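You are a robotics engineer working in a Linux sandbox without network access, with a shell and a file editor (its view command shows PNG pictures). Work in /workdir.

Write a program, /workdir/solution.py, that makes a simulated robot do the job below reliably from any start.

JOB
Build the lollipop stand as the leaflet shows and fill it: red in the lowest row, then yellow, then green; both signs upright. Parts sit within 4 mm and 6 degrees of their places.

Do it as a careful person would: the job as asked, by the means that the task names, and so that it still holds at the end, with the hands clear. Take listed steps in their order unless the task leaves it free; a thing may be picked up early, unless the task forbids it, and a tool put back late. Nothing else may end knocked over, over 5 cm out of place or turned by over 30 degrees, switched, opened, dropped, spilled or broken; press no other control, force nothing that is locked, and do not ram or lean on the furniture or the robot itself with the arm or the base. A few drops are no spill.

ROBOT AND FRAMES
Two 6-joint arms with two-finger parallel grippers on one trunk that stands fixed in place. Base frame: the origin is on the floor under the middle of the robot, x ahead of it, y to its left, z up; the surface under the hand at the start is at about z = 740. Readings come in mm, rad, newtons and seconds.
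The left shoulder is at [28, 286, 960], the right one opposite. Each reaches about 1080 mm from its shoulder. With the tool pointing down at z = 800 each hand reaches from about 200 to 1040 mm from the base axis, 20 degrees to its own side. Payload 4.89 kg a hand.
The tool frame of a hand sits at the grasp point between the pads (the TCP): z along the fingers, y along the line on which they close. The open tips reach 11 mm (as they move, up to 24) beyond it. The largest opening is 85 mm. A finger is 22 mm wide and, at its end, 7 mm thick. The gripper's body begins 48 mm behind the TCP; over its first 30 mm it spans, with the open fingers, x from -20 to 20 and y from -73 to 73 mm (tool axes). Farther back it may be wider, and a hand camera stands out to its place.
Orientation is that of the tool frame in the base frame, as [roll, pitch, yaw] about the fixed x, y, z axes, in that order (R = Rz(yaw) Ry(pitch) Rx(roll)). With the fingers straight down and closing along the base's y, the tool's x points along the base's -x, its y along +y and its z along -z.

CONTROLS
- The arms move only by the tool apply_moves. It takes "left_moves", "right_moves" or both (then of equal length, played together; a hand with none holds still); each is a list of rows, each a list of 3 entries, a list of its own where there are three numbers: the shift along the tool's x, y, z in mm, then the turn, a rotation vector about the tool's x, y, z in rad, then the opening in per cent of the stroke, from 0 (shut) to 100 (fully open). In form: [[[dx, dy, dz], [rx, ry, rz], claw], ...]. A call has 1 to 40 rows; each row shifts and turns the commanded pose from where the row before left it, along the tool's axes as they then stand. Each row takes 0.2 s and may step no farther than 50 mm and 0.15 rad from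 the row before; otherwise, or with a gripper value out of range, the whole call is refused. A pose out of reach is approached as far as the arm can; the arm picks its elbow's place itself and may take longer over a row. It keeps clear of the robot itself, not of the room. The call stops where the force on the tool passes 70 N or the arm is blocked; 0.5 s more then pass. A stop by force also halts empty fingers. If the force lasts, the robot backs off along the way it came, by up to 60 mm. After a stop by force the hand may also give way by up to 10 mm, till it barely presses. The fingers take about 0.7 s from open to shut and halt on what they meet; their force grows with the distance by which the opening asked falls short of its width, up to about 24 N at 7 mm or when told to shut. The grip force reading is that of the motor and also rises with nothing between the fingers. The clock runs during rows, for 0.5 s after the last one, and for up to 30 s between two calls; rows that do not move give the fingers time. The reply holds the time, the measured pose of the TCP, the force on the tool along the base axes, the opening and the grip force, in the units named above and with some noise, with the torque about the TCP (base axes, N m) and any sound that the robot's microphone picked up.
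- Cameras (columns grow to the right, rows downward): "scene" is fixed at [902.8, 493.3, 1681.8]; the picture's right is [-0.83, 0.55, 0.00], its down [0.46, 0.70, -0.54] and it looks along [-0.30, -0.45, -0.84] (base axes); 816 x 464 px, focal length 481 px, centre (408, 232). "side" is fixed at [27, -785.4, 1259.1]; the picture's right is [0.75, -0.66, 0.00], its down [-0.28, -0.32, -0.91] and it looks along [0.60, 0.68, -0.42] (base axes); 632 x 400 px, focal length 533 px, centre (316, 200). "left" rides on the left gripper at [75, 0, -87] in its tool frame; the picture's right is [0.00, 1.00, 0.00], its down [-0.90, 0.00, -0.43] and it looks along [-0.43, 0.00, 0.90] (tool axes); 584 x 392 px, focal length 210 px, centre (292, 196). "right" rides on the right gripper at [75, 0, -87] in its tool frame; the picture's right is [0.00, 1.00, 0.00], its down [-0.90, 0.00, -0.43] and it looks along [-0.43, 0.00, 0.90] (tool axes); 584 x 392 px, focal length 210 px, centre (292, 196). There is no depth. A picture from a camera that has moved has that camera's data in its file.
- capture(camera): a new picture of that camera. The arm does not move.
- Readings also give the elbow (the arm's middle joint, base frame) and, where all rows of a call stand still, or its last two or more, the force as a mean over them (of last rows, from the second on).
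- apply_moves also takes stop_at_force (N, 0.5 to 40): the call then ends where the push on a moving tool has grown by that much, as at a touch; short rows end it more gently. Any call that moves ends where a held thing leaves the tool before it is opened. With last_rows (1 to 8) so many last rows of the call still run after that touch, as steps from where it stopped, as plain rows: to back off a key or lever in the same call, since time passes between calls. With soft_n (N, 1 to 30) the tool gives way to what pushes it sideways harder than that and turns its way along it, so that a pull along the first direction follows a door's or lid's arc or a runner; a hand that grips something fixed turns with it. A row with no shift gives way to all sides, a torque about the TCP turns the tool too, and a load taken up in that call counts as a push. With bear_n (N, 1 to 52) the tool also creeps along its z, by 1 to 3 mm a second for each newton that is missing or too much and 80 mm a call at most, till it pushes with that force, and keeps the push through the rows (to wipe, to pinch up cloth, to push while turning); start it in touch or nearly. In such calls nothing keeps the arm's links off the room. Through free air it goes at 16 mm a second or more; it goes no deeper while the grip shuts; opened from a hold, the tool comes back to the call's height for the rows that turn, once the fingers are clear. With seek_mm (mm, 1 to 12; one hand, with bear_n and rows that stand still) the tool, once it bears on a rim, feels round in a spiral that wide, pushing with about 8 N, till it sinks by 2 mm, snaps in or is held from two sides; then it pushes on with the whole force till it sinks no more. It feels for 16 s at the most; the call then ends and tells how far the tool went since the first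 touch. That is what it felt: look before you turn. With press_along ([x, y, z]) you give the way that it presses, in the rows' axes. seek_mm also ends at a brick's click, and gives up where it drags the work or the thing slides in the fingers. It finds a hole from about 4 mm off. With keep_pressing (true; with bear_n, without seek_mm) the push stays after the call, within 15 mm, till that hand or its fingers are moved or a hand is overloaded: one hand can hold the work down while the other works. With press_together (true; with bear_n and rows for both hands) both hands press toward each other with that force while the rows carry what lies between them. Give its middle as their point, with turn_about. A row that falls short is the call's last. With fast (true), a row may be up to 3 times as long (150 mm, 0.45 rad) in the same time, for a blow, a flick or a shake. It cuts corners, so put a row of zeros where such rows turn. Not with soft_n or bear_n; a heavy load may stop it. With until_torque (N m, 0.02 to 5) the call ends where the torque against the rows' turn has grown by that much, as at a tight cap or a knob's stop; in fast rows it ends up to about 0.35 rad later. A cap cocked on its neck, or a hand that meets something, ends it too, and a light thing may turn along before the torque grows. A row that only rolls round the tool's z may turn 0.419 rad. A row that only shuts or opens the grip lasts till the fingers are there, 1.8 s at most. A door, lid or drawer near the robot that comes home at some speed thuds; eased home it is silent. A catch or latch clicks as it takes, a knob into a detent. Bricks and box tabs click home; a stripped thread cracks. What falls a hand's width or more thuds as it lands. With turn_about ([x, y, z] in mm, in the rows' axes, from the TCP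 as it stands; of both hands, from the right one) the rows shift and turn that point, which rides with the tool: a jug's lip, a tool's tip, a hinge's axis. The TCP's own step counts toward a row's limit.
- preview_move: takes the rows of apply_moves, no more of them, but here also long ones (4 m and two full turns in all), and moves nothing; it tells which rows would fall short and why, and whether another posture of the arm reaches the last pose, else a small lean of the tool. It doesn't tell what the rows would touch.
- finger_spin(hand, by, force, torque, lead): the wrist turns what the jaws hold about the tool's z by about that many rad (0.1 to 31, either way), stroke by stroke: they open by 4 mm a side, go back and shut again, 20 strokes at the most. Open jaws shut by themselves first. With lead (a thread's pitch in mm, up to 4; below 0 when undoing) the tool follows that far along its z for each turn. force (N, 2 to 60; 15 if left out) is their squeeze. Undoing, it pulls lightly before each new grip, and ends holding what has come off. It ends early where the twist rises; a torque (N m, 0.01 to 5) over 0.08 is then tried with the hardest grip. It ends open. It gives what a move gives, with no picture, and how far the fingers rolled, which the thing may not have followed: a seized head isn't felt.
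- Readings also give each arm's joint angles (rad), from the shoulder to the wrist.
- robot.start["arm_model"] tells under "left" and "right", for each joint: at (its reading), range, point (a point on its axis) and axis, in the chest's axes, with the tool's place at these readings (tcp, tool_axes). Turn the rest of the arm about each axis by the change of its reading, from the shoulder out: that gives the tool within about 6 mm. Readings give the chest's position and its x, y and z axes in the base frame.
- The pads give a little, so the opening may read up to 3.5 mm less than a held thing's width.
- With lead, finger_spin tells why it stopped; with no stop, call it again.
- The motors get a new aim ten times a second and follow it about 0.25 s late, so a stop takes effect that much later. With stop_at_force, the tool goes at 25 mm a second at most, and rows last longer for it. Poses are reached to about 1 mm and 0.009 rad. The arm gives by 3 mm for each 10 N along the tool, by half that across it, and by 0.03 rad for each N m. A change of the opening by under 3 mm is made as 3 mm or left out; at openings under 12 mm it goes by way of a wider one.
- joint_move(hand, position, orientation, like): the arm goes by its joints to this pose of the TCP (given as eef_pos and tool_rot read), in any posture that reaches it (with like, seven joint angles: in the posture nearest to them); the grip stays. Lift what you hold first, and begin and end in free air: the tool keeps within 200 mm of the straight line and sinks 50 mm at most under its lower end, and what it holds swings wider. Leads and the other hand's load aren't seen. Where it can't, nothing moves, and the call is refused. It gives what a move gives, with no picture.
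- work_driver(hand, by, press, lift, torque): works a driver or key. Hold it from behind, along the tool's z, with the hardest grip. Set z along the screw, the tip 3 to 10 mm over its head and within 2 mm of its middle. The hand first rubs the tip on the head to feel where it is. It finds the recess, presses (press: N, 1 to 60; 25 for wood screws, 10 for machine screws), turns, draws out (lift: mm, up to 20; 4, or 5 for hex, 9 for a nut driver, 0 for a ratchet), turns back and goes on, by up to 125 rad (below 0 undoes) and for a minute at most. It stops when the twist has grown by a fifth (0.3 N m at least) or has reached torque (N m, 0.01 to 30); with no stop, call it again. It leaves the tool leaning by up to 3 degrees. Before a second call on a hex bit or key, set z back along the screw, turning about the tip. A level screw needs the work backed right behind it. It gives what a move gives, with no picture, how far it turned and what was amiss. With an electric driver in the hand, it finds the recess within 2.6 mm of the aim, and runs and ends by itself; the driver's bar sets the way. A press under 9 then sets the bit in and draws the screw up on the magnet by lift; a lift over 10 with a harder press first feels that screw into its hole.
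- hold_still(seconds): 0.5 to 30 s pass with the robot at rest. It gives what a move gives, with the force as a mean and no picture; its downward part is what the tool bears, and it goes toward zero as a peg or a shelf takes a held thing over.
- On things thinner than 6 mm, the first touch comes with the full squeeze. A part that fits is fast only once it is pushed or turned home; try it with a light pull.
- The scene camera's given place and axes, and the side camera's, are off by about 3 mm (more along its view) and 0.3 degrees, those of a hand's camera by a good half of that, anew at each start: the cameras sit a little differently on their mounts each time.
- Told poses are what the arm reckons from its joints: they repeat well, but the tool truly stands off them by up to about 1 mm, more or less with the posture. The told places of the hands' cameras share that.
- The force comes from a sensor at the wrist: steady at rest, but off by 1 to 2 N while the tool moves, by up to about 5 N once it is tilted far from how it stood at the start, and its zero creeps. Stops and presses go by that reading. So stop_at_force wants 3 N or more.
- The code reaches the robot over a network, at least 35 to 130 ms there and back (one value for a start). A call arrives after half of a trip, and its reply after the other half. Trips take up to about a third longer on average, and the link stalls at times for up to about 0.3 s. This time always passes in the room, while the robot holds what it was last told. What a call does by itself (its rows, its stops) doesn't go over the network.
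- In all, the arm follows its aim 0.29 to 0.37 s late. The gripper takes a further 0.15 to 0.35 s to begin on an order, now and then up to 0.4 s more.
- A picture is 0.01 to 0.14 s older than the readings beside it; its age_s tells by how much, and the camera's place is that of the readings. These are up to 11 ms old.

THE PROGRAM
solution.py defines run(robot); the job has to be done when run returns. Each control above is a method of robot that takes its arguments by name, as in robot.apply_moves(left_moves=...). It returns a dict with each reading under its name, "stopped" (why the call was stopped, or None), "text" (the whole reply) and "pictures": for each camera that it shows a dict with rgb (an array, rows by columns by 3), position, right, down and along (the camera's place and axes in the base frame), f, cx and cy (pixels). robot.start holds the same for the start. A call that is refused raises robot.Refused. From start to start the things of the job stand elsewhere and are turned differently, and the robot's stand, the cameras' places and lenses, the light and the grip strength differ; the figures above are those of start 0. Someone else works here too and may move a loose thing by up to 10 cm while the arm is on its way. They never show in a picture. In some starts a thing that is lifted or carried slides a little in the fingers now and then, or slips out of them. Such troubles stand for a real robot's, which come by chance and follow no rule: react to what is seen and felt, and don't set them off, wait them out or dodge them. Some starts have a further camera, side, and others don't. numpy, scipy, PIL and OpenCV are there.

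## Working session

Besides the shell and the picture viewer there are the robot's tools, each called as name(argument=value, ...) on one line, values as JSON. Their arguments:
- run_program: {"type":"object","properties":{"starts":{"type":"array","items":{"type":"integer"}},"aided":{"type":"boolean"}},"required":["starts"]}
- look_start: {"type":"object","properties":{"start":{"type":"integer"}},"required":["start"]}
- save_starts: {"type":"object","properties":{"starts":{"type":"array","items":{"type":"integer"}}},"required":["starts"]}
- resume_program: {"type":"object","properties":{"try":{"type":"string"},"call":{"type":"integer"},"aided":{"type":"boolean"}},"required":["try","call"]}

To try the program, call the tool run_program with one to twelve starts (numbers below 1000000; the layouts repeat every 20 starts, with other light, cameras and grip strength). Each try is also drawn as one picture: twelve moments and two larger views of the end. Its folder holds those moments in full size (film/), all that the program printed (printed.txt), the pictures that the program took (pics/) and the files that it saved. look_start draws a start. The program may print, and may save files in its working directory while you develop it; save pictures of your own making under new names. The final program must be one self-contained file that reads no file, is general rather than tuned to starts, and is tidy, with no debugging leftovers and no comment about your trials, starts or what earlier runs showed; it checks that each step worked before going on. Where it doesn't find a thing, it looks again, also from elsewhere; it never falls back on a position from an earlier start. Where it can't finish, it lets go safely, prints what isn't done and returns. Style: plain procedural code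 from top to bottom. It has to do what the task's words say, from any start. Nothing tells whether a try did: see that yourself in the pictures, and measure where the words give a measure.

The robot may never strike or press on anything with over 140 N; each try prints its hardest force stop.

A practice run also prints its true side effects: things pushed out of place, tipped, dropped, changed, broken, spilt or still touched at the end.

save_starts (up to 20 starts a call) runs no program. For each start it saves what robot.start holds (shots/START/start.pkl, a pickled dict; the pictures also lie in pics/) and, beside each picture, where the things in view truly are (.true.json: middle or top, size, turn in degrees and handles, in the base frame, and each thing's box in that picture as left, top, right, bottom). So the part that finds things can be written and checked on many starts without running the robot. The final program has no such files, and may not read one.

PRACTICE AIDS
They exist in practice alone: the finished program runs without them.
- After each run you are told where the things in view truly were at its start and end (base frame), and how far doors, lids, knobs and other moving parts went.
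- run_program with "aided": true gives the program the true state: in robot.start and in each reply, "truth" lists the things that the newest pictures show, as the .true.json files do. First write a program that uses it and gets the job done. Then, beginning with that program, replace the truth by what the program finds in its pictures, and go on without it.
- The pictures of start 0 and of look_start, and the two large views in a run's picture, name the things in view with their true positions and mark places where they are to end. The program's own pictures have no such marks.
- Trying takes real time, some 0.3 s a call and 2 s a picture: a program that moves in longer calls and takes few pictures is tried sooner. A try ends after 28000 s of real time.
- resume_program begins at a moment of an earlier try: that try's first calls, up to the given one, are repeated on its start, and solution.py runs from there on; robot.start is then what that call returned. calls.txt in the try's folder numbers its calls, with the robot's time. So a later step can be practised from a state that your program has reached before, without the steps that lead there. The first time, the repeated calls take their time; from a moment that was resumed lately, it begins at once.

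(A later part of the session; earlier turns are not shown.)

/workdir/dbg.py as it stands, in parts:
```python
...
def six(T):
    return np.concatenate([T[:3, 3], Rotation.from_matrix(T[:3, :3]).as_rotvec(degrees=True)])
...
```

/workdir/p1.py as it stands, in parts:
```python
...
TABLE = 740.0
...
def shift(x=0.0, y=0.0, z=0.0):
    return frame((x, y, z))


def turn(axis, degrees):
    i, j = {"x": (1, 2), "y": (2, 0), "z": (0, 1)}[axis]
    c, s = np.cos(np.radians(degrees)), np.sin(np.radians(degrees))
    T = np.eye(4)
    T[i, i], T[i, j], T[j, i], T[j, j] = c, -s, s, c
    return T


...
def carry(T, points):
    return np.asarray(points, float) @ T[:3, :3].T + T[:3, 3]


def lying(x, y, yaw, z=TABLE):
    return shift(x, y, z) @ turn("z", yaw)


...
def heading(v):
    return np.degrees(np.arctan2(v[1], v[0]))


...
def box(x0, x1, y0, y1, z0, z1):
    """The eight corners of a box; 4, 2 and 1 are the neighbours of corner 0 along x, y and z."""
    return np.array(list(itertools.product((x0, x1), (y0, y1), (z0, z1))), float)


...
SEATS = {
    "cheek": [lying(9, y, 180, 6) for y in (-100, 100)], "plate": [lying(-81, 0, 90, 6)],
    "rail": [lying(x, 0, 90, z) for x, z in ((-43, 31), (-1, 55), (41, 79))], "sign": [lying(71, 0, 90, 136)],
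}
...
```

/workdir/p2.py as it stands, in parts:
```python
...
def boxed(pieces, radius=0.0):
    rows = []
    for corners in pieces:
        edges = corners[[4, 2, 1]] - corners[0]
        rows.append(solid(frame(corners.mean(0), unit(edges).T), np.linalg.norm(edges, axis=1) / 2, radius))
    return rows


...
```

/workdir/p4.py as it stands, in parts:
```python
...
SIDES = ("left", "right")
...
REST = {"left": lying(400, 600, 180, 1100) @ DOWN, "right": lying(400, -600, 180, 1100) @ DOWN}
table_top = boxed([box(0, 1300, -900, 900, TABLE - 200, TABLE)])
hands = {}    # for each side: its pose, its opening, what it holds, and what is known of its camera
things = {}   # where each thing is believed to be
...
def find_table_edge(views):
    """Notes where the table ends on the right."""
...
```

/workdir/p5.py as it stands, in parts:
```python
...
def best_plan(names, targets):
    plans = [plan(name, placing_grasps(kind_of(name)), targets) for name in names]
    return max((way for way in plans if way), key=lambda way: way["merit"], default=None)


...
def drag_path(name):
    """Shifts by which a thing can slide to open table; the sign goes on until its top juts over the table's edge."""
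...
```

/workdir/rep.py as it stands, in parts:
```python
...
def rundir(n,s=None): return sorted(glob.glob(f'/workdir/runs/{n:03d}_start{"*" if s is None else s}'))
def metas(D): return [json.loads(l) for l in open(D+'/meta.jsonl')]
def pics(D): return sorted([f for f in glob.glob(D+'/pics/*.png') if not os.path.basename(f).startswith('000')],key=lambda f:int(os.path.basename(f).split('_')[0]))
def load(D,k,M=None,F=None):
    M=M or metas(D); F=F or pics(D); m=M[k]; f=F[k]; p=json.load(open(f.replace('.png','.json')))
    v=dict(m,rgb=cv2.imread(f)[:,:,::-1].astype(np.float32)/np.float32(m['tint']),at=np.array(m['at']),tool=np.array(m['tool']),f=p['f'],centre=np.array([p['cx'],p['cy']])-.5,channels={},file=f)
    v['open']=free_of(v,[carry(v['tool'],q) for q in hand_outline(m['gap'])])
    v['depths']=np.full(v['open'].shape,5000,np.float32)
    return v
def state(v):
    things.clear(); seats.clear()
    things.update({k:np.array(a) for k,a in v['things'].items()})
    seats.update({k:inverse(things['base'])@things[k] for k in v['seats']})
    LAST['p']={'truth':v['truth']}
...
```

```bash
cd /workdir && sed -n 341,662p p5.py; cat rep.py dbg.py build.sh lg.sh
```

```text
        views = look(robot, side, middle, (along + 90, along - 90), 22, 200)
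    else:
        views = look(robot, side, middle, along + np.array([55, 125, 235, 305]), 38, 240)
    T, seen = fit_part(views, name)
    if not seen:
        raise Setback("it is not where it should be")
    things[name] = T
    return views


def check_base(views):
    """Notes the base's place as the pictures show it."""
    base, share = fit_base(views)
    if share < 0.45:
        raise Setback("the base is not where it was")
    set_base(base)


def see_held(robot, side):
    """Lets the other hand see how a flat part lies in the fingers, and where the base is from there."""
    hand, name = hands[side], hands[side]["holds"]
    middle, along = carry(things[name], middle_of(name)), heading(things[name][:3, 0])
    views = look(robot, OTHER[side], middle, along + np.array([50, 90, 130, 230, 270, 310]), 52, 300)
    go(robot, OTHER[side], REST[OTHER[side]], 85)
    if not views:
        return
    views = [without(view, [corners_of(body) for body in arm_solids(side, hand["pose"], hand["gap"])], 1) for view in views]
    pivots = np.array([shift(z=-sag) @ hand["pose"] @ shift(z=12) @ turn("y", angle) @ shift(z=-12) @ inverse(hand["grasp"])
                       for angle in range(-69, 70, 3) for sag in range(-4, 31, 2)])
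    things[name] = pivots[np.argmax(cover_scores(past_things(views, name), kind_of(name), pivots, 300))]
    held, play = inverse(hand["pose"]) @ things[name], 1.0 * (hand["width"] > 10)
    sights = [(uncovered(view, name), pieces_of(name, held), PAINT[kind_of(name)]) for view in views]
    tool, share, _ = fit_outline(sights, hand["pose"], (4, 1, 4, play, 3, play), WIDE)
    LOG("peer", len(views), round(share, 2), six(hand["grasp"] @ held), six(hand["grasp"] @ inverse(hand["pose"]) @ tool @ held), off(name, tool @ held))  # dbg
    if share < 0.5:
        raise Setback("it is not seen in the fingers")
    hand["grasp"] = inverse(tool @ held) @ hand["pose"]
    check_base(views)


def see_held_rail(robot, side):
    """Sees how a rail lies in the fingers."""
    hand, view = hands[side], take_picture(robot, side)
    held, rings = fit_dots([view], RAIL_HOLES, view["tool"] @ inverse(hand["grasp"]), "blue", 6, (4, 0.3, 5, 0.2, 3, 0.3), 10)
    LOG("held", rings, six(hand["grasp"] @ inverse(view["tool"]) @ held), off("rail", held))  # dbg
    hand["grasp"] = inverse(held) @ view["tool"]


def across_cheeks(seat):
    """A seat that spans the cheeks, moved to where the cheeks really stand."""
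    points = [carry(seats[name], carry(inverse(nominal), seat[:3, 3] + [0, nominal[1, 3], 0]))
              for name, nominal in zip(sorted((n for n in seats if kind_of(n) == "cheek"), key=lambda n: seats[n][1, 3]), SEATS["cheek"])]
    return lying(*np.mean(points, 0)[:2], heading(points[1] - points[0]), seat[2, 3])


def sits(name, seat):
    """Whether a part is in a seat on the base, either way round."""
    middle = shift(*middle_of(name))
    errors = [apart(things[name] @ middle, things["base"] @ seat @ turn("z", flip) @ middle) for flip in (0, 180)]
    return any(distance < 3.3 and angle < (4 if name == "plate" else 2.5) for distance, angle in errors)


def feel_in(robot, side, seat, tries):
    """Lowers the held part into its seat, at small offsets where it does not go straight in; returns whether it went in."""
    hand, kind = hands[side], kind_of(hands[side]["holds"])
    mouth, weight = MOUTH[kind], 1.1 if kind == "cheek" else 0.7
    offsets = sorted(itertools.product((0, -1.2, 1.2, -2.4, 2.4), (0, 1.1, -1.1, 2.2, -2.2)), key=lambda o: np.hypot(o[0], weight * o[1]))
    over = things["base"] @ seat @ hand["grasp"]
    slide(robot, side, shift(z=RISE[kind] - 3) @ over)
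    if slide(robot, side, shift(z=mouth + 8) @ over, 2, stop_at_force=4):
        tries = 0
    for offset in offsets[:tries]:
        goal = things["base"] @ seat @ shift(*offset) @ hand["grasp"]
        slide(robot, side, shift(z=max(mouth + 3, hand["pose"][2, 3] - goal[2, 3] - 3 * (offset == (0, 0)))) @ goal)
        left = lower(robot, side, shift(z=-3) @ goal, 4, 1) - 3
        LOG("left", offset, round(left, 1), (inverse(things["base"] @ seat) @ things[hand["holds"]])[:2, 3])  # dbg
        for _ in range(2):
            if 3 < left < mouth - 1:
                left = lower(robot, side, shift(z=-3 - left) @ hand["pose"], 4, 1) - 3
                LOG("left", "(more)", round(left, 1), (inverse(things["base"] @ seat) @ things[hand["holds"]])[:2, 3])  # dbg
        if left < (3 if kind == "rail" else 8):
            return True
        slide(robot, side, shift(z=3) @ hand["pose"])
    slide(robot, side, shift(z=RISE[kind]) @ over, 8)
    return False


def insert_part(robot, way):
    """Brings the held part to its seat and lets go of it there."""
    side, kind, seat = way["side"], kind_of(way["name"]), inverse(things["base"]) @ way["target"]
    for attempt in range(int(by_edges(way)), 3):
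        bring(robot, side, things["base"] @ seat)
        if kind == "rail":
            see_held_rail(robot, side)
        elif attempt:
            see_held(robot, side)
            bring(robot, side, things["base"] @ seat)
        else:
            check_base([take_picture(robot, side)])
        if feel_in(robot, side, seat, 15 if attempt else 7):
            return let_go(robot, side)
    raise Setback("it does not go in")


def fit_in(robot, kind, seat):
    """One attempt at putting a loose part of a kind in a seat."""
    def targets():
        return [things["base"] @ seat @ turn("z", flip) for flip in ((0,) if kind == "cheek" else (0, 180))]

    name = next((name for name in loose(kind) if sits(name, seat)), None)
    if name is None:
        for _ in range(12):
            names = [name for name in loose(kind) if name in fallen] or sorted(loose(kind))[:1 if kind == "cheek" else 3]
            way = best_plan([name for name in names if kind != "rail" or rail_roll(name) == 0], targets())
            if way or not names:
                break
            make_ready(robot, names[0], targets())
        if way is None:
            raise Setback("no grasp is free")
        name, side = way["name"], way["side"]
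        check_base(look(robot, side, carry(things["base"], seat[:3, 3] * [0, 0, 0.5]), heading(things["base"][:3, 0]) + np.array([0, 120, 240]), 20, 280))
        measure(robot, side, name)
        way = plan(name, placing_grasps(kind), targets(), [side])
        if way is None:
            raise Setback("no grasp is free")
        take(robot, way)
        insert_part(robot, way)
        things[name] = way["target"]
    else:
        side = by_reach(things[name][:3, 3])[0]
    check_base(measure(robot, side, name))
    LOG("sits", six(inverse(things["base"] @ seat) @ things[name]))  # dbg
    if not sits(name, seat):
        raise Setback("it does not sit right")
    seats[name] = inverse(things["base"]) @ things[name]


# ---------------------------------------------------------------- filling the stand

def hole_seats():
    """For the lollipop of each hole, by its name: how it stands on the base. The top row comes first."""
    rails = [seat if seat[1, 0] > 0 else seat @ turn("z", 180) for name, seat in seats.items() if kind_of(name) == "rail"]
    return {f"{colour} lollipop {n + 1}": shift(*carry(rail, hole + UP * (STICK - HOLE_DEPTH))) @ turn("z", 180) @ DOWN
            for colour, rail in zip(COLOURS, sorted(rails or SEATS["rail"], key=lambda seat: -seat[2, 3])) for n, hole in enumerate(RAIL_HOLES)}


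def stances(hole_name):
    """How a lollipop may be held over its hole: best from the front of the stand."""
    return [things["base"] @ hole_seats()[hole_name] @ turn("z", swing) for swing in sorted(range(-165, 181, 15), key=abs)]


def clear_site(robot):
    """Moves away the lollipops that the stand, once built, would hem in."""
    for colour in COLOURS:
        built = {f"cheek seat {n}": seat for n, seat in enumerate(SEATS["cheek"])} | {f"rail seat {n}": seat for n, seat in enumerate(SEATS["rail"])}
        built |= {name: seat for name, seat in hole_seats().items() if COLOURS.index(kind_of(name)) < COLOURS.index(colour)}
        for name in loose(colour):
            later = {other: T for other, T in things.items() if kind_of(other) not in ("cheek", "rail")}
            later |= {other: things["base"] @ seat for other, seat in built.items()}
            if np.linalg.norm(things[name][:3, 3] - things["base"][:3, 3]) < 260:
                grasps = placing_grasps(colour) + moving_grasps(name)
                now, then = (max([entry[0] for entry in rated_grasps(name, grasps, SIDES, world)], default=-20) for world in (things, later))
                LOG("site", name, things[name][:3, 3], round(now, 1), round(then, 1))  # dbg
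                if then < min(4, now - 1):
                    move_aside(robot, [name], stances(colour + " lollipop 2"), later)


def stands(T, hole):
    return np.linalg.norm(T[:2, 3] - hole[:2, 3]) < 8 and abs(T[2, 3] - hole[2, 3]) < 5


def check_holes(robot):
    """Looks at the rows and notes in which holes a lollipop stands; returns the pictures."""
    middle, front = carry(things["base"], (0, 0, 120)), heading(-things["base"][:3, 0])
    views = look(robot, by_reach(middle)[0], middle, front + np.array([-60, 0, 60]), 35, 220)
    for name, seat in hole_seats().items():
        T, wrapper, stick = fit_lollipop(views, kind_of(name), things["base"] @ seat, (3, 3, 3, 0, 0))
        LOG("hole", name, round(wrapper, 2), round(stick, 2), six(inverse(things["base"] @ seat) @ T), off(name, T))  # dbg
        if wrapper > 0.6 and stands(T, things["base"] @ seat):
            things[name], seats[name] = T, inverse(things["base"]) @ T
        elif name in seats:
            del things[name], seats[name]
    return views


def see_held_lollipop(robot, side):
    """Sees how a lollipop lies in the fingers."""
    hand, view = hands[side], take_picture(robot, side)
    colour, swings = kind_of(hand["holds"]), np.array(list(itertools.product(range(-20, 21, 2), repeat=2)))
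    frames = np.array([view["tool"] @ inverse(hand["grasp"]) @ turn("x", a) @ turn("y", b) for a, b in swings])
    scores = stick_scores([view], colour, frames[0, :3, 3], frames[:, :3, 2]) - 0.01 * np.linalg.norm(swings, axis=1)
    held, wrapper, stick = fit_across_sight(view, colour, frames[np.argmax(scores)], 6)
    LOG("held", round(wrapper, 2), round(stick, 2), swings[np.argmax(scores)], six(hand["grasp"] @ inverse(view["tool"]) @ held), off(colour, held))  # dbg
    if wrapper < 0.7:
        raise Setback("it is not seen in the fingers")
    if stick > 0.5:
        hand["grasp"] = inverse(held) @ view["tool"]


def see_holes(robot, side):
    """Notes the stand's place as the rings of its holes show it from the hand's pose."""
    view, dots = take_picture(robot, side), np.vstack([carry(seats[name], RAIL_HOLES) for name in seats if kind_of(name) == "rail"])
    hiding = others(*(name for name in things if kind_of(name) not in COLOURS))
    base, rings = fit_dots([without(view, hiding, 1)], dots, things["base"], "blue", 6, 2 * FLAT)
    LOG("rings", rings, six(inverse(things["base"]) @ base), off(hands[side]["holds"], things[hands[side]["holds"]]))  # dbg
    if rings:
        set_base(base)
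    else:
        check_base([view])


def plant(robot, way):
    """Stands the held lollipop in its hole."""
    side, hand = way["side"], hands[way["side"]]
    seat, lifted = inverse(things["base"]) @ way["target"], hand["pose"]
    offsets = [(0, 0)] + [(2.2, angle) for angle in (0, 180, 90, 270)] + [(4.2, angle) for angle in range(0, 360, 60)]
    for attempt in range(3):
        if attempt:
            slide(robot, side, shift(z=25) @ hand["pose"])
            go(robot, side, lifted)
        see_held_lollipop(robot, side)
        bring(robot, side, things["base"] @ seat)
        slide(robot, side, shift(z=HOLE_DEPTH + 11) @ things["base"] @ seat @ hand["grasp"], 4, stop_at_force=5)
        see_holes(robot, side)
        for radius, angle in offsets[:11 if attempt else 5]:
            goal = things["base"] @ seat @ turn("z", angle) @ shift(radius) @ turn("z", -angle) @ hand["grasp"]
            slide(robot, side, shift(z=HOLE_DEPTH + 7) @ goal)
            left = lower(robot, side, shift(z=1.5) @ goal, 7)
            LOG("left", radius, angle, round(left, 1))  # dbg
            if left < 7:
                let_go(robot, side)
                things[way["name"]] = things["base"] @ seat
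                return
            slide(robot, side, shift(z=10) @ hand["pose"])
    raise Setback("the stick does not find the hole")


def fill_hole(robot, hole_name):
    """One attempt at standing a loose lollipop in a hole, unless one is there."""
    if hole_name in seats:
        return
    colour = kind_of(hole_name)
    way = best_plan(loose(colour), stances(hole_name))
    if way is None or way["merit"] < 1.5 and not snags:
        move_aside(robot, [way["name"]] if way else loose(colour), stances(hole_name), things)
        way = best_plan(loose(colour), stances(hole_name))
    if way is None:
        for name in loose(colour)[:1]:
            drag(robot, name)
        raise Setback("no grasp is free")
    take(robot, way)
    plant(robot, way)
    T, wrapper, stick = fit_across_sight(take_picture(robot, way["side"]), colour, things[way["name"]], 0)
    LOG("stands", round(wrapper, 2), round(stick, 2), six(inverse(things[way["name"]]) @ T), off(colour, T))  # dbg
    if wrapper < 0.55 or not stands(T, things[way["name"]]):
        raise Setback("it does not stand in its hole")
    del things[way["name"]]
    things[hole_name], seats[hole_name] = T, inverse(things["base"]) @ T


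# ---------------------------------------------------------------- the job

def persist(robot, what, kind, step, *arguments):
    """Does a step; after a setback it frees the hands, looks again and tries anew."""
    LOG("=====", what)  # dbg
    snags.clear()
    for attempt in range(8):
        try:
            if attempt:
                find_again(robot, kind, attempt)
            return step(robot, *arguments)
        except Setback as trouble:
            print(f"{what}: {trouble}")
            LOG("!!!!!", what, trouble)  # dbg
            recover(robot)
    raise Setback(what)


def fill_rows(robot):
    """Fills the empty holes until a look at the rows shows a lollipop in each."""
    for _ in range(3):
        for name in hole_seats():
            persist(robot, name, kind_of(name), fill_hole, name)
        persist(robot, "the check of the rows", None, check_holes)
        if all(name in seats for name in hole_seats()):
            return
    raise Setback("filling the rows")


def run(robot):
    for side in SIDES:
        hands[side] = {"opening": 85.0, "holds": None, "engaged": False, "width": 0.0}
    note(robot.start)
    for side, hand in hands.items():
        hand["mount"] = inverse(hand["pose"]) @ camera_frame(robot.start["pictures"][side])
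    try:
        for attempt in range(4):
            try:
                learn_table(robot, attempt)
                break
            except Setback as trouble:
                print(f"looking over the table: {trouble}")
                recover(robot)
        else:
            raise Setback("finding the parts")
        persist(robot, "clearing the site", None, clear_site)
        for seat in SEATS["cheek"]:
            persist(robot, "a cheek", "cheek", fit_in, "cheek", seat)
        persist(robot, "the price plate", "plate", fit_in, "plate", SEATS["plate"][0])
        for seat in SEATS["rail"]:
            persist(robot, "a rail", "rail", fit_in, "rail", across_cheeks(seat))
        fill_rows(robot)
        persist(robot, "the sign", "sign", fit_in, "sign", across_cheeks(SEATS["sign"][0]))
        fill_rows(robot)
        print("The stand is built and filled.")
    except Setback as trouble:
        print(f"Not done: {trouble}, and the steps after it.")
    for side in SIDES:
        try:
            go(robot, side, REST[side], 85)
        except Setback as trouble:
            print(f"The {side} arm is not at rest: {trouble}")
# replay helpers: loads the program + a run's pictures
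import json,glob,sys,time,pickle,os
for f in ('p1.py','p2.py','p3.py','dbg.py','p4.py','p5.py'): exec(open('/workdir/'+f).read())
def LOG(*a): print(*a)
LAST['p']={}
def rundir(n,s=None): return sorted(glob.glob(f'/workdir/runs/{n:03d}_start{"*" if s is None else s}'))
def metas(D): return [json.loads(l) for l in open(D+'/meta.jsonl')]
def pics(D): return sorted([f for f in glob.glob(D+'/pics/*.png') if not os.path.basename(f).startswith('000')],key=lambda f:int(os.path.basename(f).split('_')[0]))
def load(D,k,M=None,F=None):
    M=M or metas(D); F=F or pics(D); m=M[k]; f=F[k]; p=json.load(open(f.replace('.png','.json')))
    v=dict(m,rgb=cv2.imread(f)[:,:,::-1].astype(np.float32)/np.float32(m['tint']),at=np.array(m['at']),tool=np.array(m['tool']),f=p['f'],centre=np.array([p['cx'],p['cy']])-.5,channels={},file=f)
    v['open']=free_of(v,[carry(v['tool'],q) for q in hand_outline(m['gap'])])
    v['depths']=np.full(v['open'].shape,5000,np.float32)
    return v
def state(v):
    things.clear(); seats.clear()
    things.update({k:np.array(a) for k,a in v['things'].items()})
    seats.update({k:inverse(things['base'])@things[k] for k in v['seats']})
    LAST['p']={'truth':v['truth']}
def show(v,pieces=(),pts=(),sc=1):
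    im=np.clip(v['rgb']*(0.65+0.35*v['open'][...,None]),0,255).astype(np.uint8)[:,:,::-1].copy()
    im=cv2.resize(im,None,fx=sc,fy=sc,interpolation=cv2.INTER_CUBIC)
    for P in pieces:
        q,n=outline_samples(v,P)
        for a in project(v,q)[0]: cv2.circle(im,tuple(int(k) for k in (a+.5)*sc),0,(0,255,255),1)
    for p in pts: cv2.circle(im,tuple(int(k) for k in np.clip((project(v,p)[0]+.5)*sc,-9999,9999)),1,(255,255,0),-1)
    return im
def crop(v,im,point,half,sc=1):
    c=(project(v,point)[0]*sc).astype(int); h=int(half*sc); im=cv2.copyMakeBorder(im,h,h,h,h,cv2.BORDER_CONSTANT)
    c=np.clip(c,0,[im.shape[1]-2*h,im.shape[0]-2*h]); return im[c[1]:c[1]+2*h,c[0]:c[0]+2*h]
def sheet(ims,cols,name='v/a.png'):
    ims=list(ims)+[np.zeros_like(ims[0])]*(-len(ims)%cols)
    cv2.imwrite('/workdir/'+name,np.vstack([np.hstack(ims[i:i+cols]) for i in range(0,len(ims),cols)]))

import json
LAST={}; META=[]
def LOG(*a):
    with open('log.txt','a') as f: print(*a,file=f)
np.set_printoptions(precision=1, suppress=True, linewidth=200)
def six(T):
    return np.concatenate([T[:3, 3], Rotation.from_matrix(T[:3, :3]).as_rotvec(degrees=True)])
def log(side, n, options, reply, aim):
    h = hands[side]; LAST['r']=reply; LAST['n']=LAST.get('n',0)+1
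    o={k:v for k,v in options.items() if k!='press_along'}
    LOG(f"   .{LAST['n']} {side[0]} t{reply['time']:.0f} n{n} {o or ''} at{h['pose'][:3,3]} err{six(inverse(aim) @ h['pose'])} F{reply[side + '_wrist_force']} gap{h['gap']}",
          reply['stopped'] or '', [l for l in reply['text'].split('\n') if 'sound' in l.lower() or 'seek' in l.lower()] or '')
def truths(reply=None):
    t=(reply or LAST['r']).get('truth') or []
    return t['things'] if isinstance(t,dict) else t
def snap(view, reply):
    import sys
    LAST['n']=LAST.get('n',0)+1; LAST['p']=reply
    f=sys._getframe(2); who=f.f_code.co_name+'<'+f.f_back.f_code.co_name
    h=hands[view['side']]
    LOG(f"   #{LAST['n']} picture {len(META)} {who}")
    META.append(dict(n=LAST['n'],side=view['side'],who=who,at=view['at'].tolist(),tool=view['tool'].tolist(),gap=h['gap'],tint=h['tint'].tolist(),holds=h['holds'],
        things={k:v.round(4).tolist() for k,v in things.items()},seats=list(seats),truth=[{a:x[a] for a in('name','centre','yaw','tilt')} for x in truths(reply)]))
    with open('meta.jsonl','a') as g: g.write(json.dumps(META[-1])+'\n')
TRUE={'cheek':('stepped cheek',80),'plate':('price plate',21),'rail':('white rail',12.5),'sign':('pink sign',47.5),'red':('strawberry lollipop',29),'yellow':('lemon lollipop',29),'base':('stand base',9),'green':('x',0)}
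def off(name,T):
    n,z=TRUE[kind_of(name)]; E=T@shift(z=z); c=[t for t in truths(LAST['p']) if t['name']==n]
    if not c: return ''
    x=min(c,key=lambda x:np.linalg.norm(x['centre']-E[:3,3]))
    return f"truth{carry(inverse(E),x['centre'])}t{x['tilt']}"
#!/bin/bash
# build.sh file... : concatenates
cat "$@" > /workdir/solution.py && python -m py_compile /workdir/solution.py
#!/bin/bash
# lg.sh rundir : log without moves and detections
grep -v '^   [.#]' runs/$1/log.txt | grep -v '^\(green\|red\|yellow\) \[' | grep -v '^\(leaflet\|block\|slot\|rail [01]\)'
```

```bash
cd /workdir && cat > t8.py <<'EOF'
exec(open('rep.py').read())
D=rundir(23,5)[0]; M=metas(D); F=pics(D)
for s in SIDES: hands[s]={"opening":85.,"holds":None,"engaged":False,"width":0,"pose":REST[s],"gap":85}
# table edge on several runs
for D2 in rundir(23):
    M2=metas(D2); F2=pics(D2)
    k=[i for i,m in enumerate(M2) if 'block' in m['things']][0]
    state(M2[k]|{'truth':[]}) 
    tint={m['side']:m['tint'] for m in M2[6:k+1]}
    views=[]
    for i in range(6):
        M2[i]['tint']=tint[M2[i]['side']]
        views.append(load(D2,i,M2,F2))
    find_table_edge(views)
k=len(M)-1
for i,m in enumerate(M):
    if m['holds']=='sign': k=i;break
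state(M[k]); print({n:six(T) for n,T in things.items() if n in('base','block','rack','leaflet','sign')})
table_top[:]=boxed([box(0,1300,things['block'][1,3]-331,900,TABLE-200,TABLE)])
b=things['base']
for x,y,yaw in ((-180,0,0),(-200,60,50),(-190,-100,130)):
    p=carry(b,(x,y,0))
    things['sign']=lying(p[0],p[1],yaw,TABLE+2)@turn('x',90)@shift(z=-47)
    t=time.time(); path=drag_path('sign'); print(len(path),time.time()-t)
    for S in path: print(six(S@things['sign']@shift(z=47))[:3].round(0), round(heading((S@things['sign'])[:3,2])),end='; ')
    print()
    old=things['sign']; things['sign']=path[-1]@old
    t=time.time(); way=best_plan(['sign'],[b@SEATS['sign'][0]@turn('z',f) for f in (0,180)]); print(time.time()-t, way and (way['side'],six(way['grasp']),way['merit'],way['opening']))
EOF
python t8.py
```

```text
edge -325.99999999999994 46.01674
edge -329.0 43.86592
edge -328.0 46.72801
edge -330.0 33.068806
edge -329.99999999999994 48.63945
edge -333.0 38.0923
{'leaflet': array([ 824., -116.,  740.,    0.,    0.,    0.]), 'base': array([599. , -15.3, 740. ,   0. ,   0. ,  -0.2]), 'rack': array([748., 316., 740.,   0.,   0.,  -9.]), 'sign': array([670. , -14.9, 876.4,   0.1,   0.1,  90. ]), 'block': array([ 612.8, -295.2,  740. ,    0. ,    0. ,    0. ])}
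24 4.252782583236694
[400. -34. 742.] -90; [375. -59. 742.] -90; [350. -84. 742.] -90; [ 350. -109.  742.] -90; [ 350. -134.  742.] -90; [ 350. -159.  742.] -90; [ 350. -184.  742.] -90; [ 350. -209.  742.] -90; [ 350. -234.  742.] -90; [ 350. -259.  742.] -90; [ 350. -284.  742.] -90; [ 350. -309.  742.] -90; [ 350. -334.  742.] -90; [ 350. -359.  742.] -90; [ 350. -384.  742.] -90; [ 350. -409.  742.] -90; [ 350. -434.  742.] -90; [ 350. -459.  742.] -90; [ 350. -484.  742.] -90; [ 350. -509.  742.] -90; [ 350. -534.  742.] -90; [ 350. -559.  742.] -90; [ 375. -584.  742.] -90; [ 400. -609.  742.] -90; 
0.5806436538696289 ('right', array([  0.,   0.,  90., 180.,   0.,   0.]), np.float64(-3.0), 20)
26 4.728103876113892
[375.  16. 742.] -40; [375.  -9. 742.] -40; [375. -34. 742.] -40; [375. -59. 742.] -40; [375. -84. 742.] -40; [ 375. -109.  742.] -40; [ 375. -134.  742.] -40; [ 375. -159.  742.] -40; [ 375. -184.  742.] -40; [ 375. -209.  742.] -50; [ 375. -234.  742.] -60; [ 375. -259.  742.] -70; [ 375. -284.  742.] -80; [ 375. -309.  742.] -80; [ 375. -334.  742.] -80; [ 375. -359.  742.] -80; [ 375. -384.  742.] -80; [ 375. -409.  742.] -80; [ 375. -434.  742.] -80; [ 375. -459.  742.] -80; [ 375. -484.  742.] -80; [ 375. -509.  742.] -80; [ 375. -534.  742.] -80; [ 375. -559.  742.] -80; [ 375. -584.  742.] -80; [ 400. -609.  742.] -90; 
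0.4055445194244385 ('right', array([  0.,   0.,  90., 180.,   0.,   0.]), np.float64(-3.0), 20)
20 6.044187545776367
[ 400. -134.  742.] 30; [ 400. -159.  742.] 20; [ 400. -184.  742.] 10; [ 400. -209.  742.] 0; [ 400. -234.  742.] -10; [ 400. -259.  742.] -20; [ 400. -284.  742.] -30; [ 400. -309.  742.] -40; [ 400. -334.  742.] -40; [ 400. -359.  742.] -40; [ 400. -384.  742.] -40; [ 400. -409.  742.] -40; [ 400. -434.  742.] -40; [ 400. -459.  742.] -50; [ 400. -484.  742.] -60; [ 400. -509.  742.] -70; [ 400. -534.  742.] -70; [ 400. -559.  742.] -80; [ 400. -584.  742.] -90; [ 400. -609.  742.] -90; 
0.46720290184020996 ('right', array([  0.,   0.,  90., 180.,   0.,   0.]), np.float64(-3.0), 20)
```

```bash
cd /workdir && ./build.sh p1.py p2.py p3.py dbg.py p4.py p5.py
```

```text
(no output)
```

run_program(starts=[4,7,9,10], aided=true)

```text
start 4: the program ran to its end; ended at 1373 s after 698 calls; force stops 0; side effects: none; picture: runs/024_start4/film.png
truly, at the start (base frame, mm): stand base middle [750.0, 35.0, 749.0], turned -90.0 degrees; stepped cheek middle [919.0, 401.0, 826.0], turned -75.0 degrees; stepped cheek middle [875.0, 389.0, 826.0], turned -75.0 degrees; price plate middle [907.0, 268.0, 767.0], turned -75.0 degrees; pink sign middle [972.0, 373.0, 793.0], turned -75.0 degrees; white rail middle [525.0, 297.0, 752.0], turned -59.0 degrees; strawberry lollipop middle [600.0, -18.0, 748.0], turned -88.0 degrees; strawberry lollipop middle [596.0, -257.0, 748.0], turned -5.0 degrees; strawberry lollipop middle [860.0, -203.0, 748.0], turned 32.0 degrees; strawberry lollipop middle [690.0, -133.0, 748.0], turned -44.0 degrees; white rail middle [727.0, 297.0, 752.0], turned -86.0 degrees; lemon lollipop middle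 [858.0, -436.0, 748.0], turned -87.0 degrees; lemon lollipop middle [922.0, -94.0, 748.0], turned -135.0 degrees; lemon lollipop middle [508.0, -94.0, 748.0], turned 153.0 degrees; lemon lollipop middle [932.0, -198.0, 748.0], turned 42.0 degrees; white rail middle [792.0, 373.0, 752.0], turned 96.0 degrees
truly, at the end (base frame, mm): stand base middle [750.0, 35.0, 749.0], turned -90.0 degrees; stepped cheek middle [759.0, 135.0, 826.0], turned 0.0 degrees; stepped cheek middle [759.0, -65.0, 826.0], turned 0.0 degrees; price plate middle [669.0, 36.0, 767.0], turned -89.0 degrees; pink sign middle [820.0, 35.0, 923.0], turned -90.0 degrees; white rail middle [707.0, 35.0, 783.0], turned -90.0 degrees; strawberry lollipop middle [704.0, -35.0, 821.0], turned 75.0 degrees; strawberry lollipop middle [704.0, 9.0, 821.0], turned 105.0 degrees; strawberry lollipop middle [704.0, 59.0, 821.0], turned 104.0 degrees; strawberry lollipop middle [705.0, 106.0, 821.0], turned 44.0 degrees; white rail middle [790.0, 35.0, 831.0], turned -90.0 degrees; lemon lollipop middle [747.0, 10.0, 845.0], turned 75.0 degrees; lemon lollipop middle [747.0, 103.0, 845.0], turned 105.0 degrees; lemon lollipop middle [747.0, -36.0, 845.0], turned 75.0 degrees; lemon lollipop middle [747.0, 56.0, 845.0], turned 76.0 degrees; white rail middle [749.0, 36.0, 807.0], turned 90.0 degrees
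a rail: the fingers did not close on it
a rail: it slipped out of the fingers
The stand is built and filled.

start 7: the program ran to its end; ended at 1625 s after 808 calls; force stops 0; side effects: none; picture: runs/024_start7/film.png
truly, at the start (base frame, mm): stand base middle [483.0, -86.0, 749.0], turned 155.0 degrees; stepped cheek middle [814.0, 255.0, 826.0], turned -98.0 degrees; stepped cheek middle [768.0, 262.0, 826.0], turned -98.0 degrees; price plate middle [750.0, 138.0, 767.0], turned -98.0 degrees; pink sign middle [851.0, 210.0, 793.0], turned -98.0 degrees; white rail middle [428.0, 194.0, 752.0], turned 109.0 degrees; strawberry lollipop middle [737.0, -86.0, 748.0], turned 155.0 degrees; strawberry lollipop middle [557.0, -492.0, 748.0], turned 154.0 degrees; strawberry lollipop middle [631.0, -541.0, 748.0], turned 78.0 degrees; strawberry lollipop middle [652.0, -489.0, 748.0], turned 101.0 degrees; white rail middle [569.0, 239.0, 752.0], turned -84.0 degrees; lemon lollipop middle [758.0, -313.0, 748.0], turned 155.0 degrees; lemon lollipop middle [799.0, -99.0, 748.0], turned -86.0 degrees; lemon lollipop middle [559.0, -355.0, 748.0], turned 173.0 degrees; lemon lollipop middle [429.0, -367.0, 748.0], turned -139.0 degrees; white rail middle [678.0, 271.0, 752.0], turned -87.0 degrees
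truly, at the end (base frame, mm): stand base middle [483.0, -86.0, 749.0], turned 155.0 degrees; stepped cheek middle [570.0, -135.0, 826.0], turned -114.0 degrees; stepped cheek middle [388.0, -52.0, 826.0], turned -115.0 degrees; price plate middle [516.0, -12.0, 767.0], turned -25.0 degrees; pink sign middle [453.0, -150.0, 923.0], turned 155.0 degrees; white rail middle [500.0, -46.0, 783.0], turned -24.0 degrees; strawberry lollipop middle [476.0, -37.0, 821.0], turned 51.0 degrees; strawberry lollipop middle [563.0, -72.0, 821.0], turned -25.0 degrees; strawberry lollipop middle [438.0, -20.0, 821.0], turned 6.0 degrees; strawberry lollipop middle [520.0, -52.0, 821.0], turned -10.0 degrees; white rail middle [483.0, -85.0, 807.0], turned 156.0 degrees; lemon lollipop middle [419.0, -53.0, 845.0], turned -9.0 degrees; lemon lollipop middle [461.0, -72.0, 845.0], turned -9.0 degrees; lemon lollipop middle [503.0, -91.0, 845.0], turned -9.0 degrees; lemon lollipop middle [545.0, -110.0, 845.0], turned -39.0 degrees; white rail middle [466.0, -123.0, 831.0], turned 155.0 degrees
red lollipop 2: there is no clear way
red lollipop 1: no grasp is free
The stand is built and filled.

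start 9: the program ran to its end; ended at 1320 s after 645 calls; force stops 0; side effects: none; picture: runs/024_start9/film.png
truly, at the start (base frame, mm): stand base middle [600.0, 85.0, 749.0], turned -90.0 degrees; stepped cheek middle [683.0, 433.0, 826.0], turned -106.0 degrees; stepped cheek middle [638.0, 446.0, 826.0], turned -106.0 degrees; price plate middle [604.0, 325.0, 767.0], turned -106.0 degrees; pink sign middle [714.0, 383.0, 793.0], turned -106.0 degrees; white rail middle [523.0, 404.0, 752.0], turned 85.0 degrees; strawberry lollipop middle [427.0, -57.0, 748.0], turned -122.0 degrees; strawberry lollipop middle [730.0, -199.0, 748.0], turned 86.0 degrees; strawberry lollipop middle [769.0, -343.0, 748.0], turned 179.0 degrees; strawberry lollipop middle [348.0, -183.0, 748.0], turned -91.0 degrees; white rail middle [336.0, 278.0, 752.0], turned 136.0 degrees; lemon lollipop middle [381.0, -94.0, 748.0], turned 149.0 degrees; lemon lollipop middle [409.0, 84.0, 748.0], turned -145.0 degrees; lemon lollipop middle [524.0, -87.0, 748.0], turned 116.0 degrees; lemon lollipop middle [747.0, 167.0, 748.0], turned -57.0 degrees; white rail middle [862.0, 360.0, 752.0], turned 90.0 degrees
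truly, at the end (base frame, mm): stand base middle [600.0, 85.0, 749.0], turned -90.0 degrees; stepped cheek middle [610.0, 185.0, 826.0], turned 0.0 degrees; stepped cheek middle [609.0, -15.0, 826.0], turned 0.0 degrees; price plate middle [519.0, 84.0, 767.0], turned -90.0 degrees; pink sign middle [671.0, 84.0, 923.0], turned -90.0 degrees; white rail middle [558.0, 84.0, 783.0], turned 90.0 degrees; strawberry lollipop middle [559.0, 16.0, 821.0], turned 74.0 degrees; strawberry lollipop middle [556.0, 108.0, 821.0], turned 103.0 degrees; strawberry lollipop middle [560.0, 63.0, 821.0], turned 75.0 degrees; strawberry lollipop middle [556.0, 155.0, 821.0], turned 45.0 degrees; white rail middle [642.0, 84.0, 831.0], turned 90.0 degrees; lemon lollipop middle [598.0, 64.0, 845.0], turned 75.0 degrees; lemon lollipop middle [597.0, 18.0, 845.0], turned 75.0 degrees; lemon lollipop middle [600.0, 156.0, 845.0], turned 103.0 degrees; lemon lollipop middle [598.0, 109.0, 845.0], turned 45.0 degrees; white rail middle [600.0, 85.0, 807.0], turned 90.0 degrees
a rail: the fingers did not close on it
The stand is built and filled.

start 10: the program ran to its end; ended at 1760 s after 836 calls; force stops 0; side effects: none; picture: runs/024_start10/film.png
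truly, at the start (base frame, mm): stand base middle [406.0, -45.0, 749.0], turned 103.0 degrees; stepped cheek middle [757.0, 238.0, 826.0], turned -90.0 degrees; stepped cheek middle [711.0, 239.0, 826.0], turned -90.0 degrees; price plate middle [710.0, 114.0, 767.0], turned -90.0 degrees; pink sign middle [800.0, 198.0, 793.0], turned -90.0 degrees; white rail middle [418.0, 240.0, 752.0], turned -99.0 degrees; strawberry lollipop middle [687.0, -4.0, 748.0], turned -44.0 degrees; strawberry lollipop middle [723.0, -92.0, 748.0], turned -97.0 degrees; strawberry lollipop middle [391.0, -256.0, 748.0], turned -130.0 degrees; strawberry lollipop middle [778.0, -333.0, 748.0], turned -28.0 degrees; white rail middle [554.0, 272.0, 752.0], turned -99.0 degrees; lemon lollipop middle [704.0, -442.0, 748.0], turned -47.0 degrees; lemon lollipop middle [667.0, -179.0, 748.0], turned 127.0 degrees; lemon lollipop middle [770.0, -281.0, 748.0], turned -12.0 degrees; lemon lollipop middle [428.0, -347.0, 748.0], turned 98.0 degrees; white rail middle [643.0, 174.0, 752.0], turned -88.0 degrees
truly, at the end (base frame, mm): stand base middle [406.0, -45.0, 749.0], turned 103.0 degrees; stepped cheek middle [420.0, -144.0, 826.0], turned -167.0 degrees; stepped cheek middle [375.0, 51.0, 826.0], turned -167.0 degrees; price plate middle [485.0, -27.0, 767.0], turned 103.0 degrees; pink sign middle [336.0, -61.0, 923.0], turned 103.0 degrees; white rail middle [407.0, -44.0, 807.0], turned 103.0 degrees; strawberry lollipop middle [433.0, 30.0, 821.0], turned -62.0 degrees; strawberry lollipop middle [442.0, -15.0, 821.0], turned -136.0 degrees; strawberry lollipop middle [466.0, -103.0, 821.0], turned -121.0 degrees; strawberry lollipop middle [452.0, -60.0, 821.0], turned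 -106.0 degrees; white rail middle [365.0, -54.0, 831.0], turned 103.0 degrees; lemon lollipop middle [423.0, -113.0, 845.0], turned -122.0 degrees; lemon lollipop middle [405.0, -23.0, 845.0], turned -92.0 degrees; lemon lollipop middle [415.0, -68.0, 845.0], turned -122.0 degrees; lemon lollipop middle [394.0, 22.0, 845.0], turned -63.0 degrees; white rail middle [448.0, -35.0, 783.0], turned 103.0 degrees
a rail: it slipped out of the fingers
green lollipop 2: it slipped out of the fingers
green lollipop 2: it slipped out of the fingers
yellow lollipop 1: there is no clear way
The stand is built and filled.
```

```bash
cd /workdir; for s in 4 7 9 10; do echo "#### $s"; ./lg.sh 024_start$s | grep -v '^\(base\|fit\|pre\|held\|rings\|hole\|stands\|way\|site\|cal\|rack\|edge\)' | grep -v '^left 0 0' | grep -v '===== \(green\|yellow\|red\)' | cut -c1-150; done
```

```text
#### 4
===== clearing the site
===== a cheek
peer 3 0.97 [  0.1   0.1 -28.    0.   -0.    0. ] [  1.1  -0.1 -27.9  -0.   -0.1   0. ] truth[-1.2  0.8 -1.2]t1
left (0, 0) 1.2 [-0.1 -0.2]
sits [ 0.1  1.2  2.   0.1 -0.5  0.2]
===== a cheek
left (0, 0) 12.7 [ 0.9 -0.5]
left (-1.2, 0) 10.2 [-1.6  1.4]
left (more) 10.3 [-1.5  1.3]
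left (more) 10.2 [-1.5  1.3]
left (1.2, 0) 11.1 [0.8 1.2]
left (0, 1.1) 0.7 [0.2 1.3]
sits [ 0.8 -0.5  1.7  0.2 -0.4  0.4]
===== the price plate
left (0, 0) 10.7 [-0.4  0.1]
left (more) 10.4 [-0.3  0.1]
left (more) 10.2 [-0. -0.]
left (0, 1.1) 12.1 [-0.3  0.2]
left (0, -1.1) 12.6 [-0.6 -1.1]
left (-1.2, 0) 11.6 [-1.  -0.5]
left (1.2, 0) 1.0 [ 0.9 -0.4]
sits [0.3 0.3 1.3 0.  0.1 0.3]
===== a rail
left (0, 0) 6.8 [ 0.7 -1.1]
left (more) 4.4 [-0.1 -1. ]
left (more) 2.0 [ 0.5 -1.3]
sits [-0.5  0.3  1.5 -0.  -0.   0. ]
===== a rail
left (0, 0) 7.2 [-0.3 -0.7]
left (more) 7.0 [-0.4 -0.6]
left (more) 7.0 [-0.1 -0.9]
left (0, 1.1) 7.9 [ 0.4 -0.1]
left (more) 7.4 [ 0.6 -0.5]
left (more) 7.7 [ 0.8 -0.2]
left (0, -1.1) 3.0 [-0.1 -1.7]
left (more) 1.9 [-0.1 -2. ]
sits [-0.3 -0.3  1.8  0.  -0.1  0.3]
===== a rail
!!!!! a rail the fingers did not close on it
doubt red [ 874.3 -225.9  751.1] [ 873.5 -228.8  752.5] [-0.48, 0.87, -0.11] 0.94 0.78
!!!!! a rail it slipped out of the fingers
left (0, 0) 6.5 [ 0.7 -1. ]
left (more) 1.9 [ 0.3 -1. ]
sits [ 0.5  0.9  2.1 -0.  -0.  -0. ]
left 2.2 0 14.5
left 2.2 180 14.4
left 2.2 90 14.4
left 2.2 270 14.0
left 2.2 0 14.1
left 2.2 180 14.0
left 2.2 90 14.5
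left 2.2 270 14.1
===== the check of the rows
===== the sign
left (0, 0) 6.4 [ 0.8 -0.3]
left (more) 6.3 [ 1. -0.]
left (more) 6.4 [ 0.8 -0.3]
sits [-0.   1.1  0.7  0.3 -0.   0.1]
===== the check of the rows
#### 7
===== clearing the site
===== a cheek
left (0, 0) 1.7 [-0.8  0.3]
sits [-0.1  0.4  1.7 -0.  -0.1 -0.4]
===== a cheek
left (0, 0) 12.7 [ 0.4 -0.2]
left (-1.2, 0) 12.8 [-1.8  0.1]
left (1.2, 0) 12.8 [ 1.2 -0.2]
left (0, 1.1) 0.8 [-0.5  1.6]
sits [0.3 0.2 1.7 0.1 0.  0.3]
===== the price plate
left (0, 0) 11.6 [-0.5 -0.1]
left (0, 1.1) 13.5 [0.6 1.4]
left (0, -1.1) 11.4 [-0.7 -0.7]
left (-1.2, 0) 12.5 [-1.4  0.3]
left (1.2, 0) 1.4 [1.2 0.2]
sits [  -0.8   -0.3    0.9    0.2    0.  -179.8]
===== a rail
left (0, 0) 1.8 [-0.1  0.1]
sits [-0.2  0.4  0.8 -0.  -0.1  0.2]
===== a rail
left (0, 0) 1.6 [-0.3  0.4]
sits [-0.7  0.2  1.3 -0.  -0.1 -0.1]
===== a rail
left (0, 0) 1.6 [-0.4  0.2]
sits [-0.5  0.6  0.8 -0.  -0.  -0.1]
left 2.2 0 14.1
left 2.2 180 13.9
left 2.2 90 14.1
left 2.2 270 14.0
left 2.2 0 0.3
left 2.2 0 13.6
left 2.2 180 13.5
left 2.2 90 13.6
left 2.2 270 13.2
left 2.2 0 0.8
left 2.2 0 14.3
left 2.2 180 14.3
left 2.2 90 14.4
left 2.2 270 14.1
left 2.2 0 15.8
left 2.2 180 15.7
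left 2.2 90 15.6
left 2.2 270 15.8
left 4.2 0 15.7
left 4.2 60 13.7
left 4.2 120 15.9
left 4.2 180 15.7
left 4.2 240 15.9
left 4.2 300 15.9
!!!!! red lollipop 2 there is no clear way
left 2.2 0 14.5
left 2.2 180 14.4
left 2.2 90 14.4
left 2.2 270 14.6
left 2.2 0 14.2
left 2.2 180 -0.5
===== the check of the rows
!!!!! red lollipop 1 no grasp is free
doubt red [431.8 -19.4 850.9] [431.9 -19.6 851.5] [0.04, -0.09, -1.0] 0.97 0.4
left 2.2 0 13.9
left 2.2 180 16.5
left 2.2 90 16.4
left 2.2 270 16.4
left 2.2 0 -0.1
===== the check of the rows
===== the sign
left (0, 0) 1.5 [ 0.9 -0.1]
sits [-0.4  1.   0.5  0.6  0.   0.1]
===== the check of the rows
#### 9
===== clearing the site
===== a cheek
left (0, 0) 9.1 [ 0.3 -0.1]
left (more) 8.8 [ 0.5 -0.1]
left (more) 8.9 [0.7 0. ]
left (-1.2, 0) 10.5 [-1.1  0. ]
left (more) 10.3 [-0.8 -0.1]
left (more) 10.5 [-0.8  0.1]
left (1.2, 0) 0.0 [1.1 0.2]
sits [ 0.1  0.7  0.8  0.  -0.3 -0. ]
===== a cheek
peer 1 0.83 [-0.   3.8  1.7  3.  -0.  -0. ] [ 2.4  1.   3.2  1.  -0.  -0.1] truth[-2.1  0.1 -4.5]t1
left (0, 0) 14.1 [1.4 1. ]
left (-1.2, 0) 15.7 [-1.6  0.5]
left (1.2, 0) 13.3 [2.  0.9]
left (0, 1.1) 14.8 [0.6 1.4]
left (0, -1.1) 16.0 [ 0.9 -1.5]
left (-1.2, 1.1) 15.7 [-1.8  1.2]
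left (-1.2, -1.1) 15.8 [-0.9 -1.4]
left (1.2, 1.1) 13.5 [1.7 1.1]
left (1.2, -1.1) 13.4 [ 1.7 -0.1]
left (-2.4, 0) 15.6 [-2.7 -0.3]
left (2.4, 0) 4.4 [ 2.5 -0. ]
left (more) 4.3 [2.5 0.2]
left (more) 4.3 [2.6 0.2]
sits [ 0.4 -0.4  1.  -0.3 -0.4  0.5]
===== the price plate
left (0, 0) 1.2 [-0.7 -0.1]
sits [-0.4 -0.2  0.5  0.  -0.   0.1]
===== a rail
left (0, 0) 1.6 [0.4 0. ]
sits [-0.5  0.   0.4  0.  -0.   0.1]
===== a rail
!!!!! a rail the fingers did not close on it
left (0, 0) 1.6 [-0.2  0. ]
sits [-0.4  0.9  0.1 -0.  -0.1  0. ]
===== a rail
left (0, 0) 1.7 [-0.4  0.2]
sits [-0.4  0.3  0.7 -0.  -0.  -0.3]
left 2.2 0 -0.2
left 2.2 0 -0.5
left 2.2 0 0.5
left 2.2 0 -0.0
left 2.2 0 0.2
left 2.2 0 -0.3
===== the check of the rows
===== the sign
left (0, 0) -0.0 [0.3 0.3]
sits [-0.7  0.4 -0.1  0.1  0.  -0.1]
===== the check of the rows
#### 10
===== clearing the site
===== a cheek
left (0, 0) 11.8 [-0.2  0.3]
left (-1.2, 0) 12.0 [-0.6  0.7]
left (1.2, 0) 12.2 [1.  0.7]
left (0, 1.1) 10.4 [-0.   0.7]
left (more) 10.1 [-0.3  0.7]
left (more) 9.6 [-0.2  0.6]
left (0, -1.1) 13.3 [-0.2 -1.1]
left (-1.2, 1.1) 9.4 [-1.1  0.8]
left (more) 9.0 [-1.1  0.8]
left (more) 9.3 [-1.1  0.7]
left (-1.2, -1.1) 12.9 [-0.7 -0.9]
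peer 3 0.93 [-0.  0. -2.  0.  0.  0.] [ 2.2 -0.9  0.2  0.  -0.7  0. ] truth[-0.7  1.4 -1. ]t1
left (0, 0) 0.8 [ 0.3 -0.2]
sits [ 0.1  0.5  1.4  0.1 -0.3 -0.3]
===== a cheek
left (0, 0) 12.0 [-0.2  0.4]
left (-1.2, 0) 13.4 [-0.8 -0.5]
left (1.2, 0) 11.0 [1.1 0.6]
left (more) 10.9 [1.  0.6]
left (more) 10.5 [0.7 0.5]
left (0, 1.1) 1.4 [0.1 1.2]
sits [ 0.2  0.5  2.  -0.  -0.1  0.2]
===== the price plate
left (0, 0) 12.7 [0.3 0.4]
left (0, 1.1) 12.6 [-0.6  0.5]
left (0, -1.1) 12.6 [ 0.2 -0.6]
left (-1.2, 0) 11.2 [-1.4 -0.2]
left (1.2, 0) 13.7 [ 1.2 -0.2]
left (-1.2, 1.1) 12.4 [-1.3  0.5]
left (-1.2, -1.1) 1.8 [-1.1 -0.5]
sits [ 0.3 -0.8  1.4 -0.  -0.2 -0. ]
===== a rail
left (0, 0) 1.3 [-0.1  0.3]
sits [ 0.6 -0.3  1.2  0.  -0.1  0.1]
===== a rail
left (0, 0) 1.2 [ 0.2 -0. ]
sits [ 0.5 -0.5  1.1  0.  -0.1  0.1]
===== a rail
!!!!! a rail it slipped out of the fingers
left (0, 0) 1.1 [ 0.5 -0.1]
sits [ 0.7 -0.2  1.2  0.  -0.1  0. ]
!!!!! green lollipop 2 it slipped out of the fingers
!!!!! green lollipop 2 it slipped out of the fingers
left 2.2 0 14.9
left 2.2 180 14.6
left 2.2 90 14.9
left 2.2 270 14.7
!!!!! yellow lollipop 1 there is no clear way
left 2.2 0 14.7
left 2.2 180 14.7
left 2.2 90 13.0
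left 2.2 270 14.7
left 2.2 0 -0.1
===== the check of the rows
===== the sign
left (0, 0) 4.9 [-0.6 -0.9]
left (more) 4.9 [-0.6 -0.9]
left (more) 4.9 [-0.7 -1. ]
sits [-0.2 -1.1  1.2  0.1 -0.2  0. ]
===== the check of the rows
```

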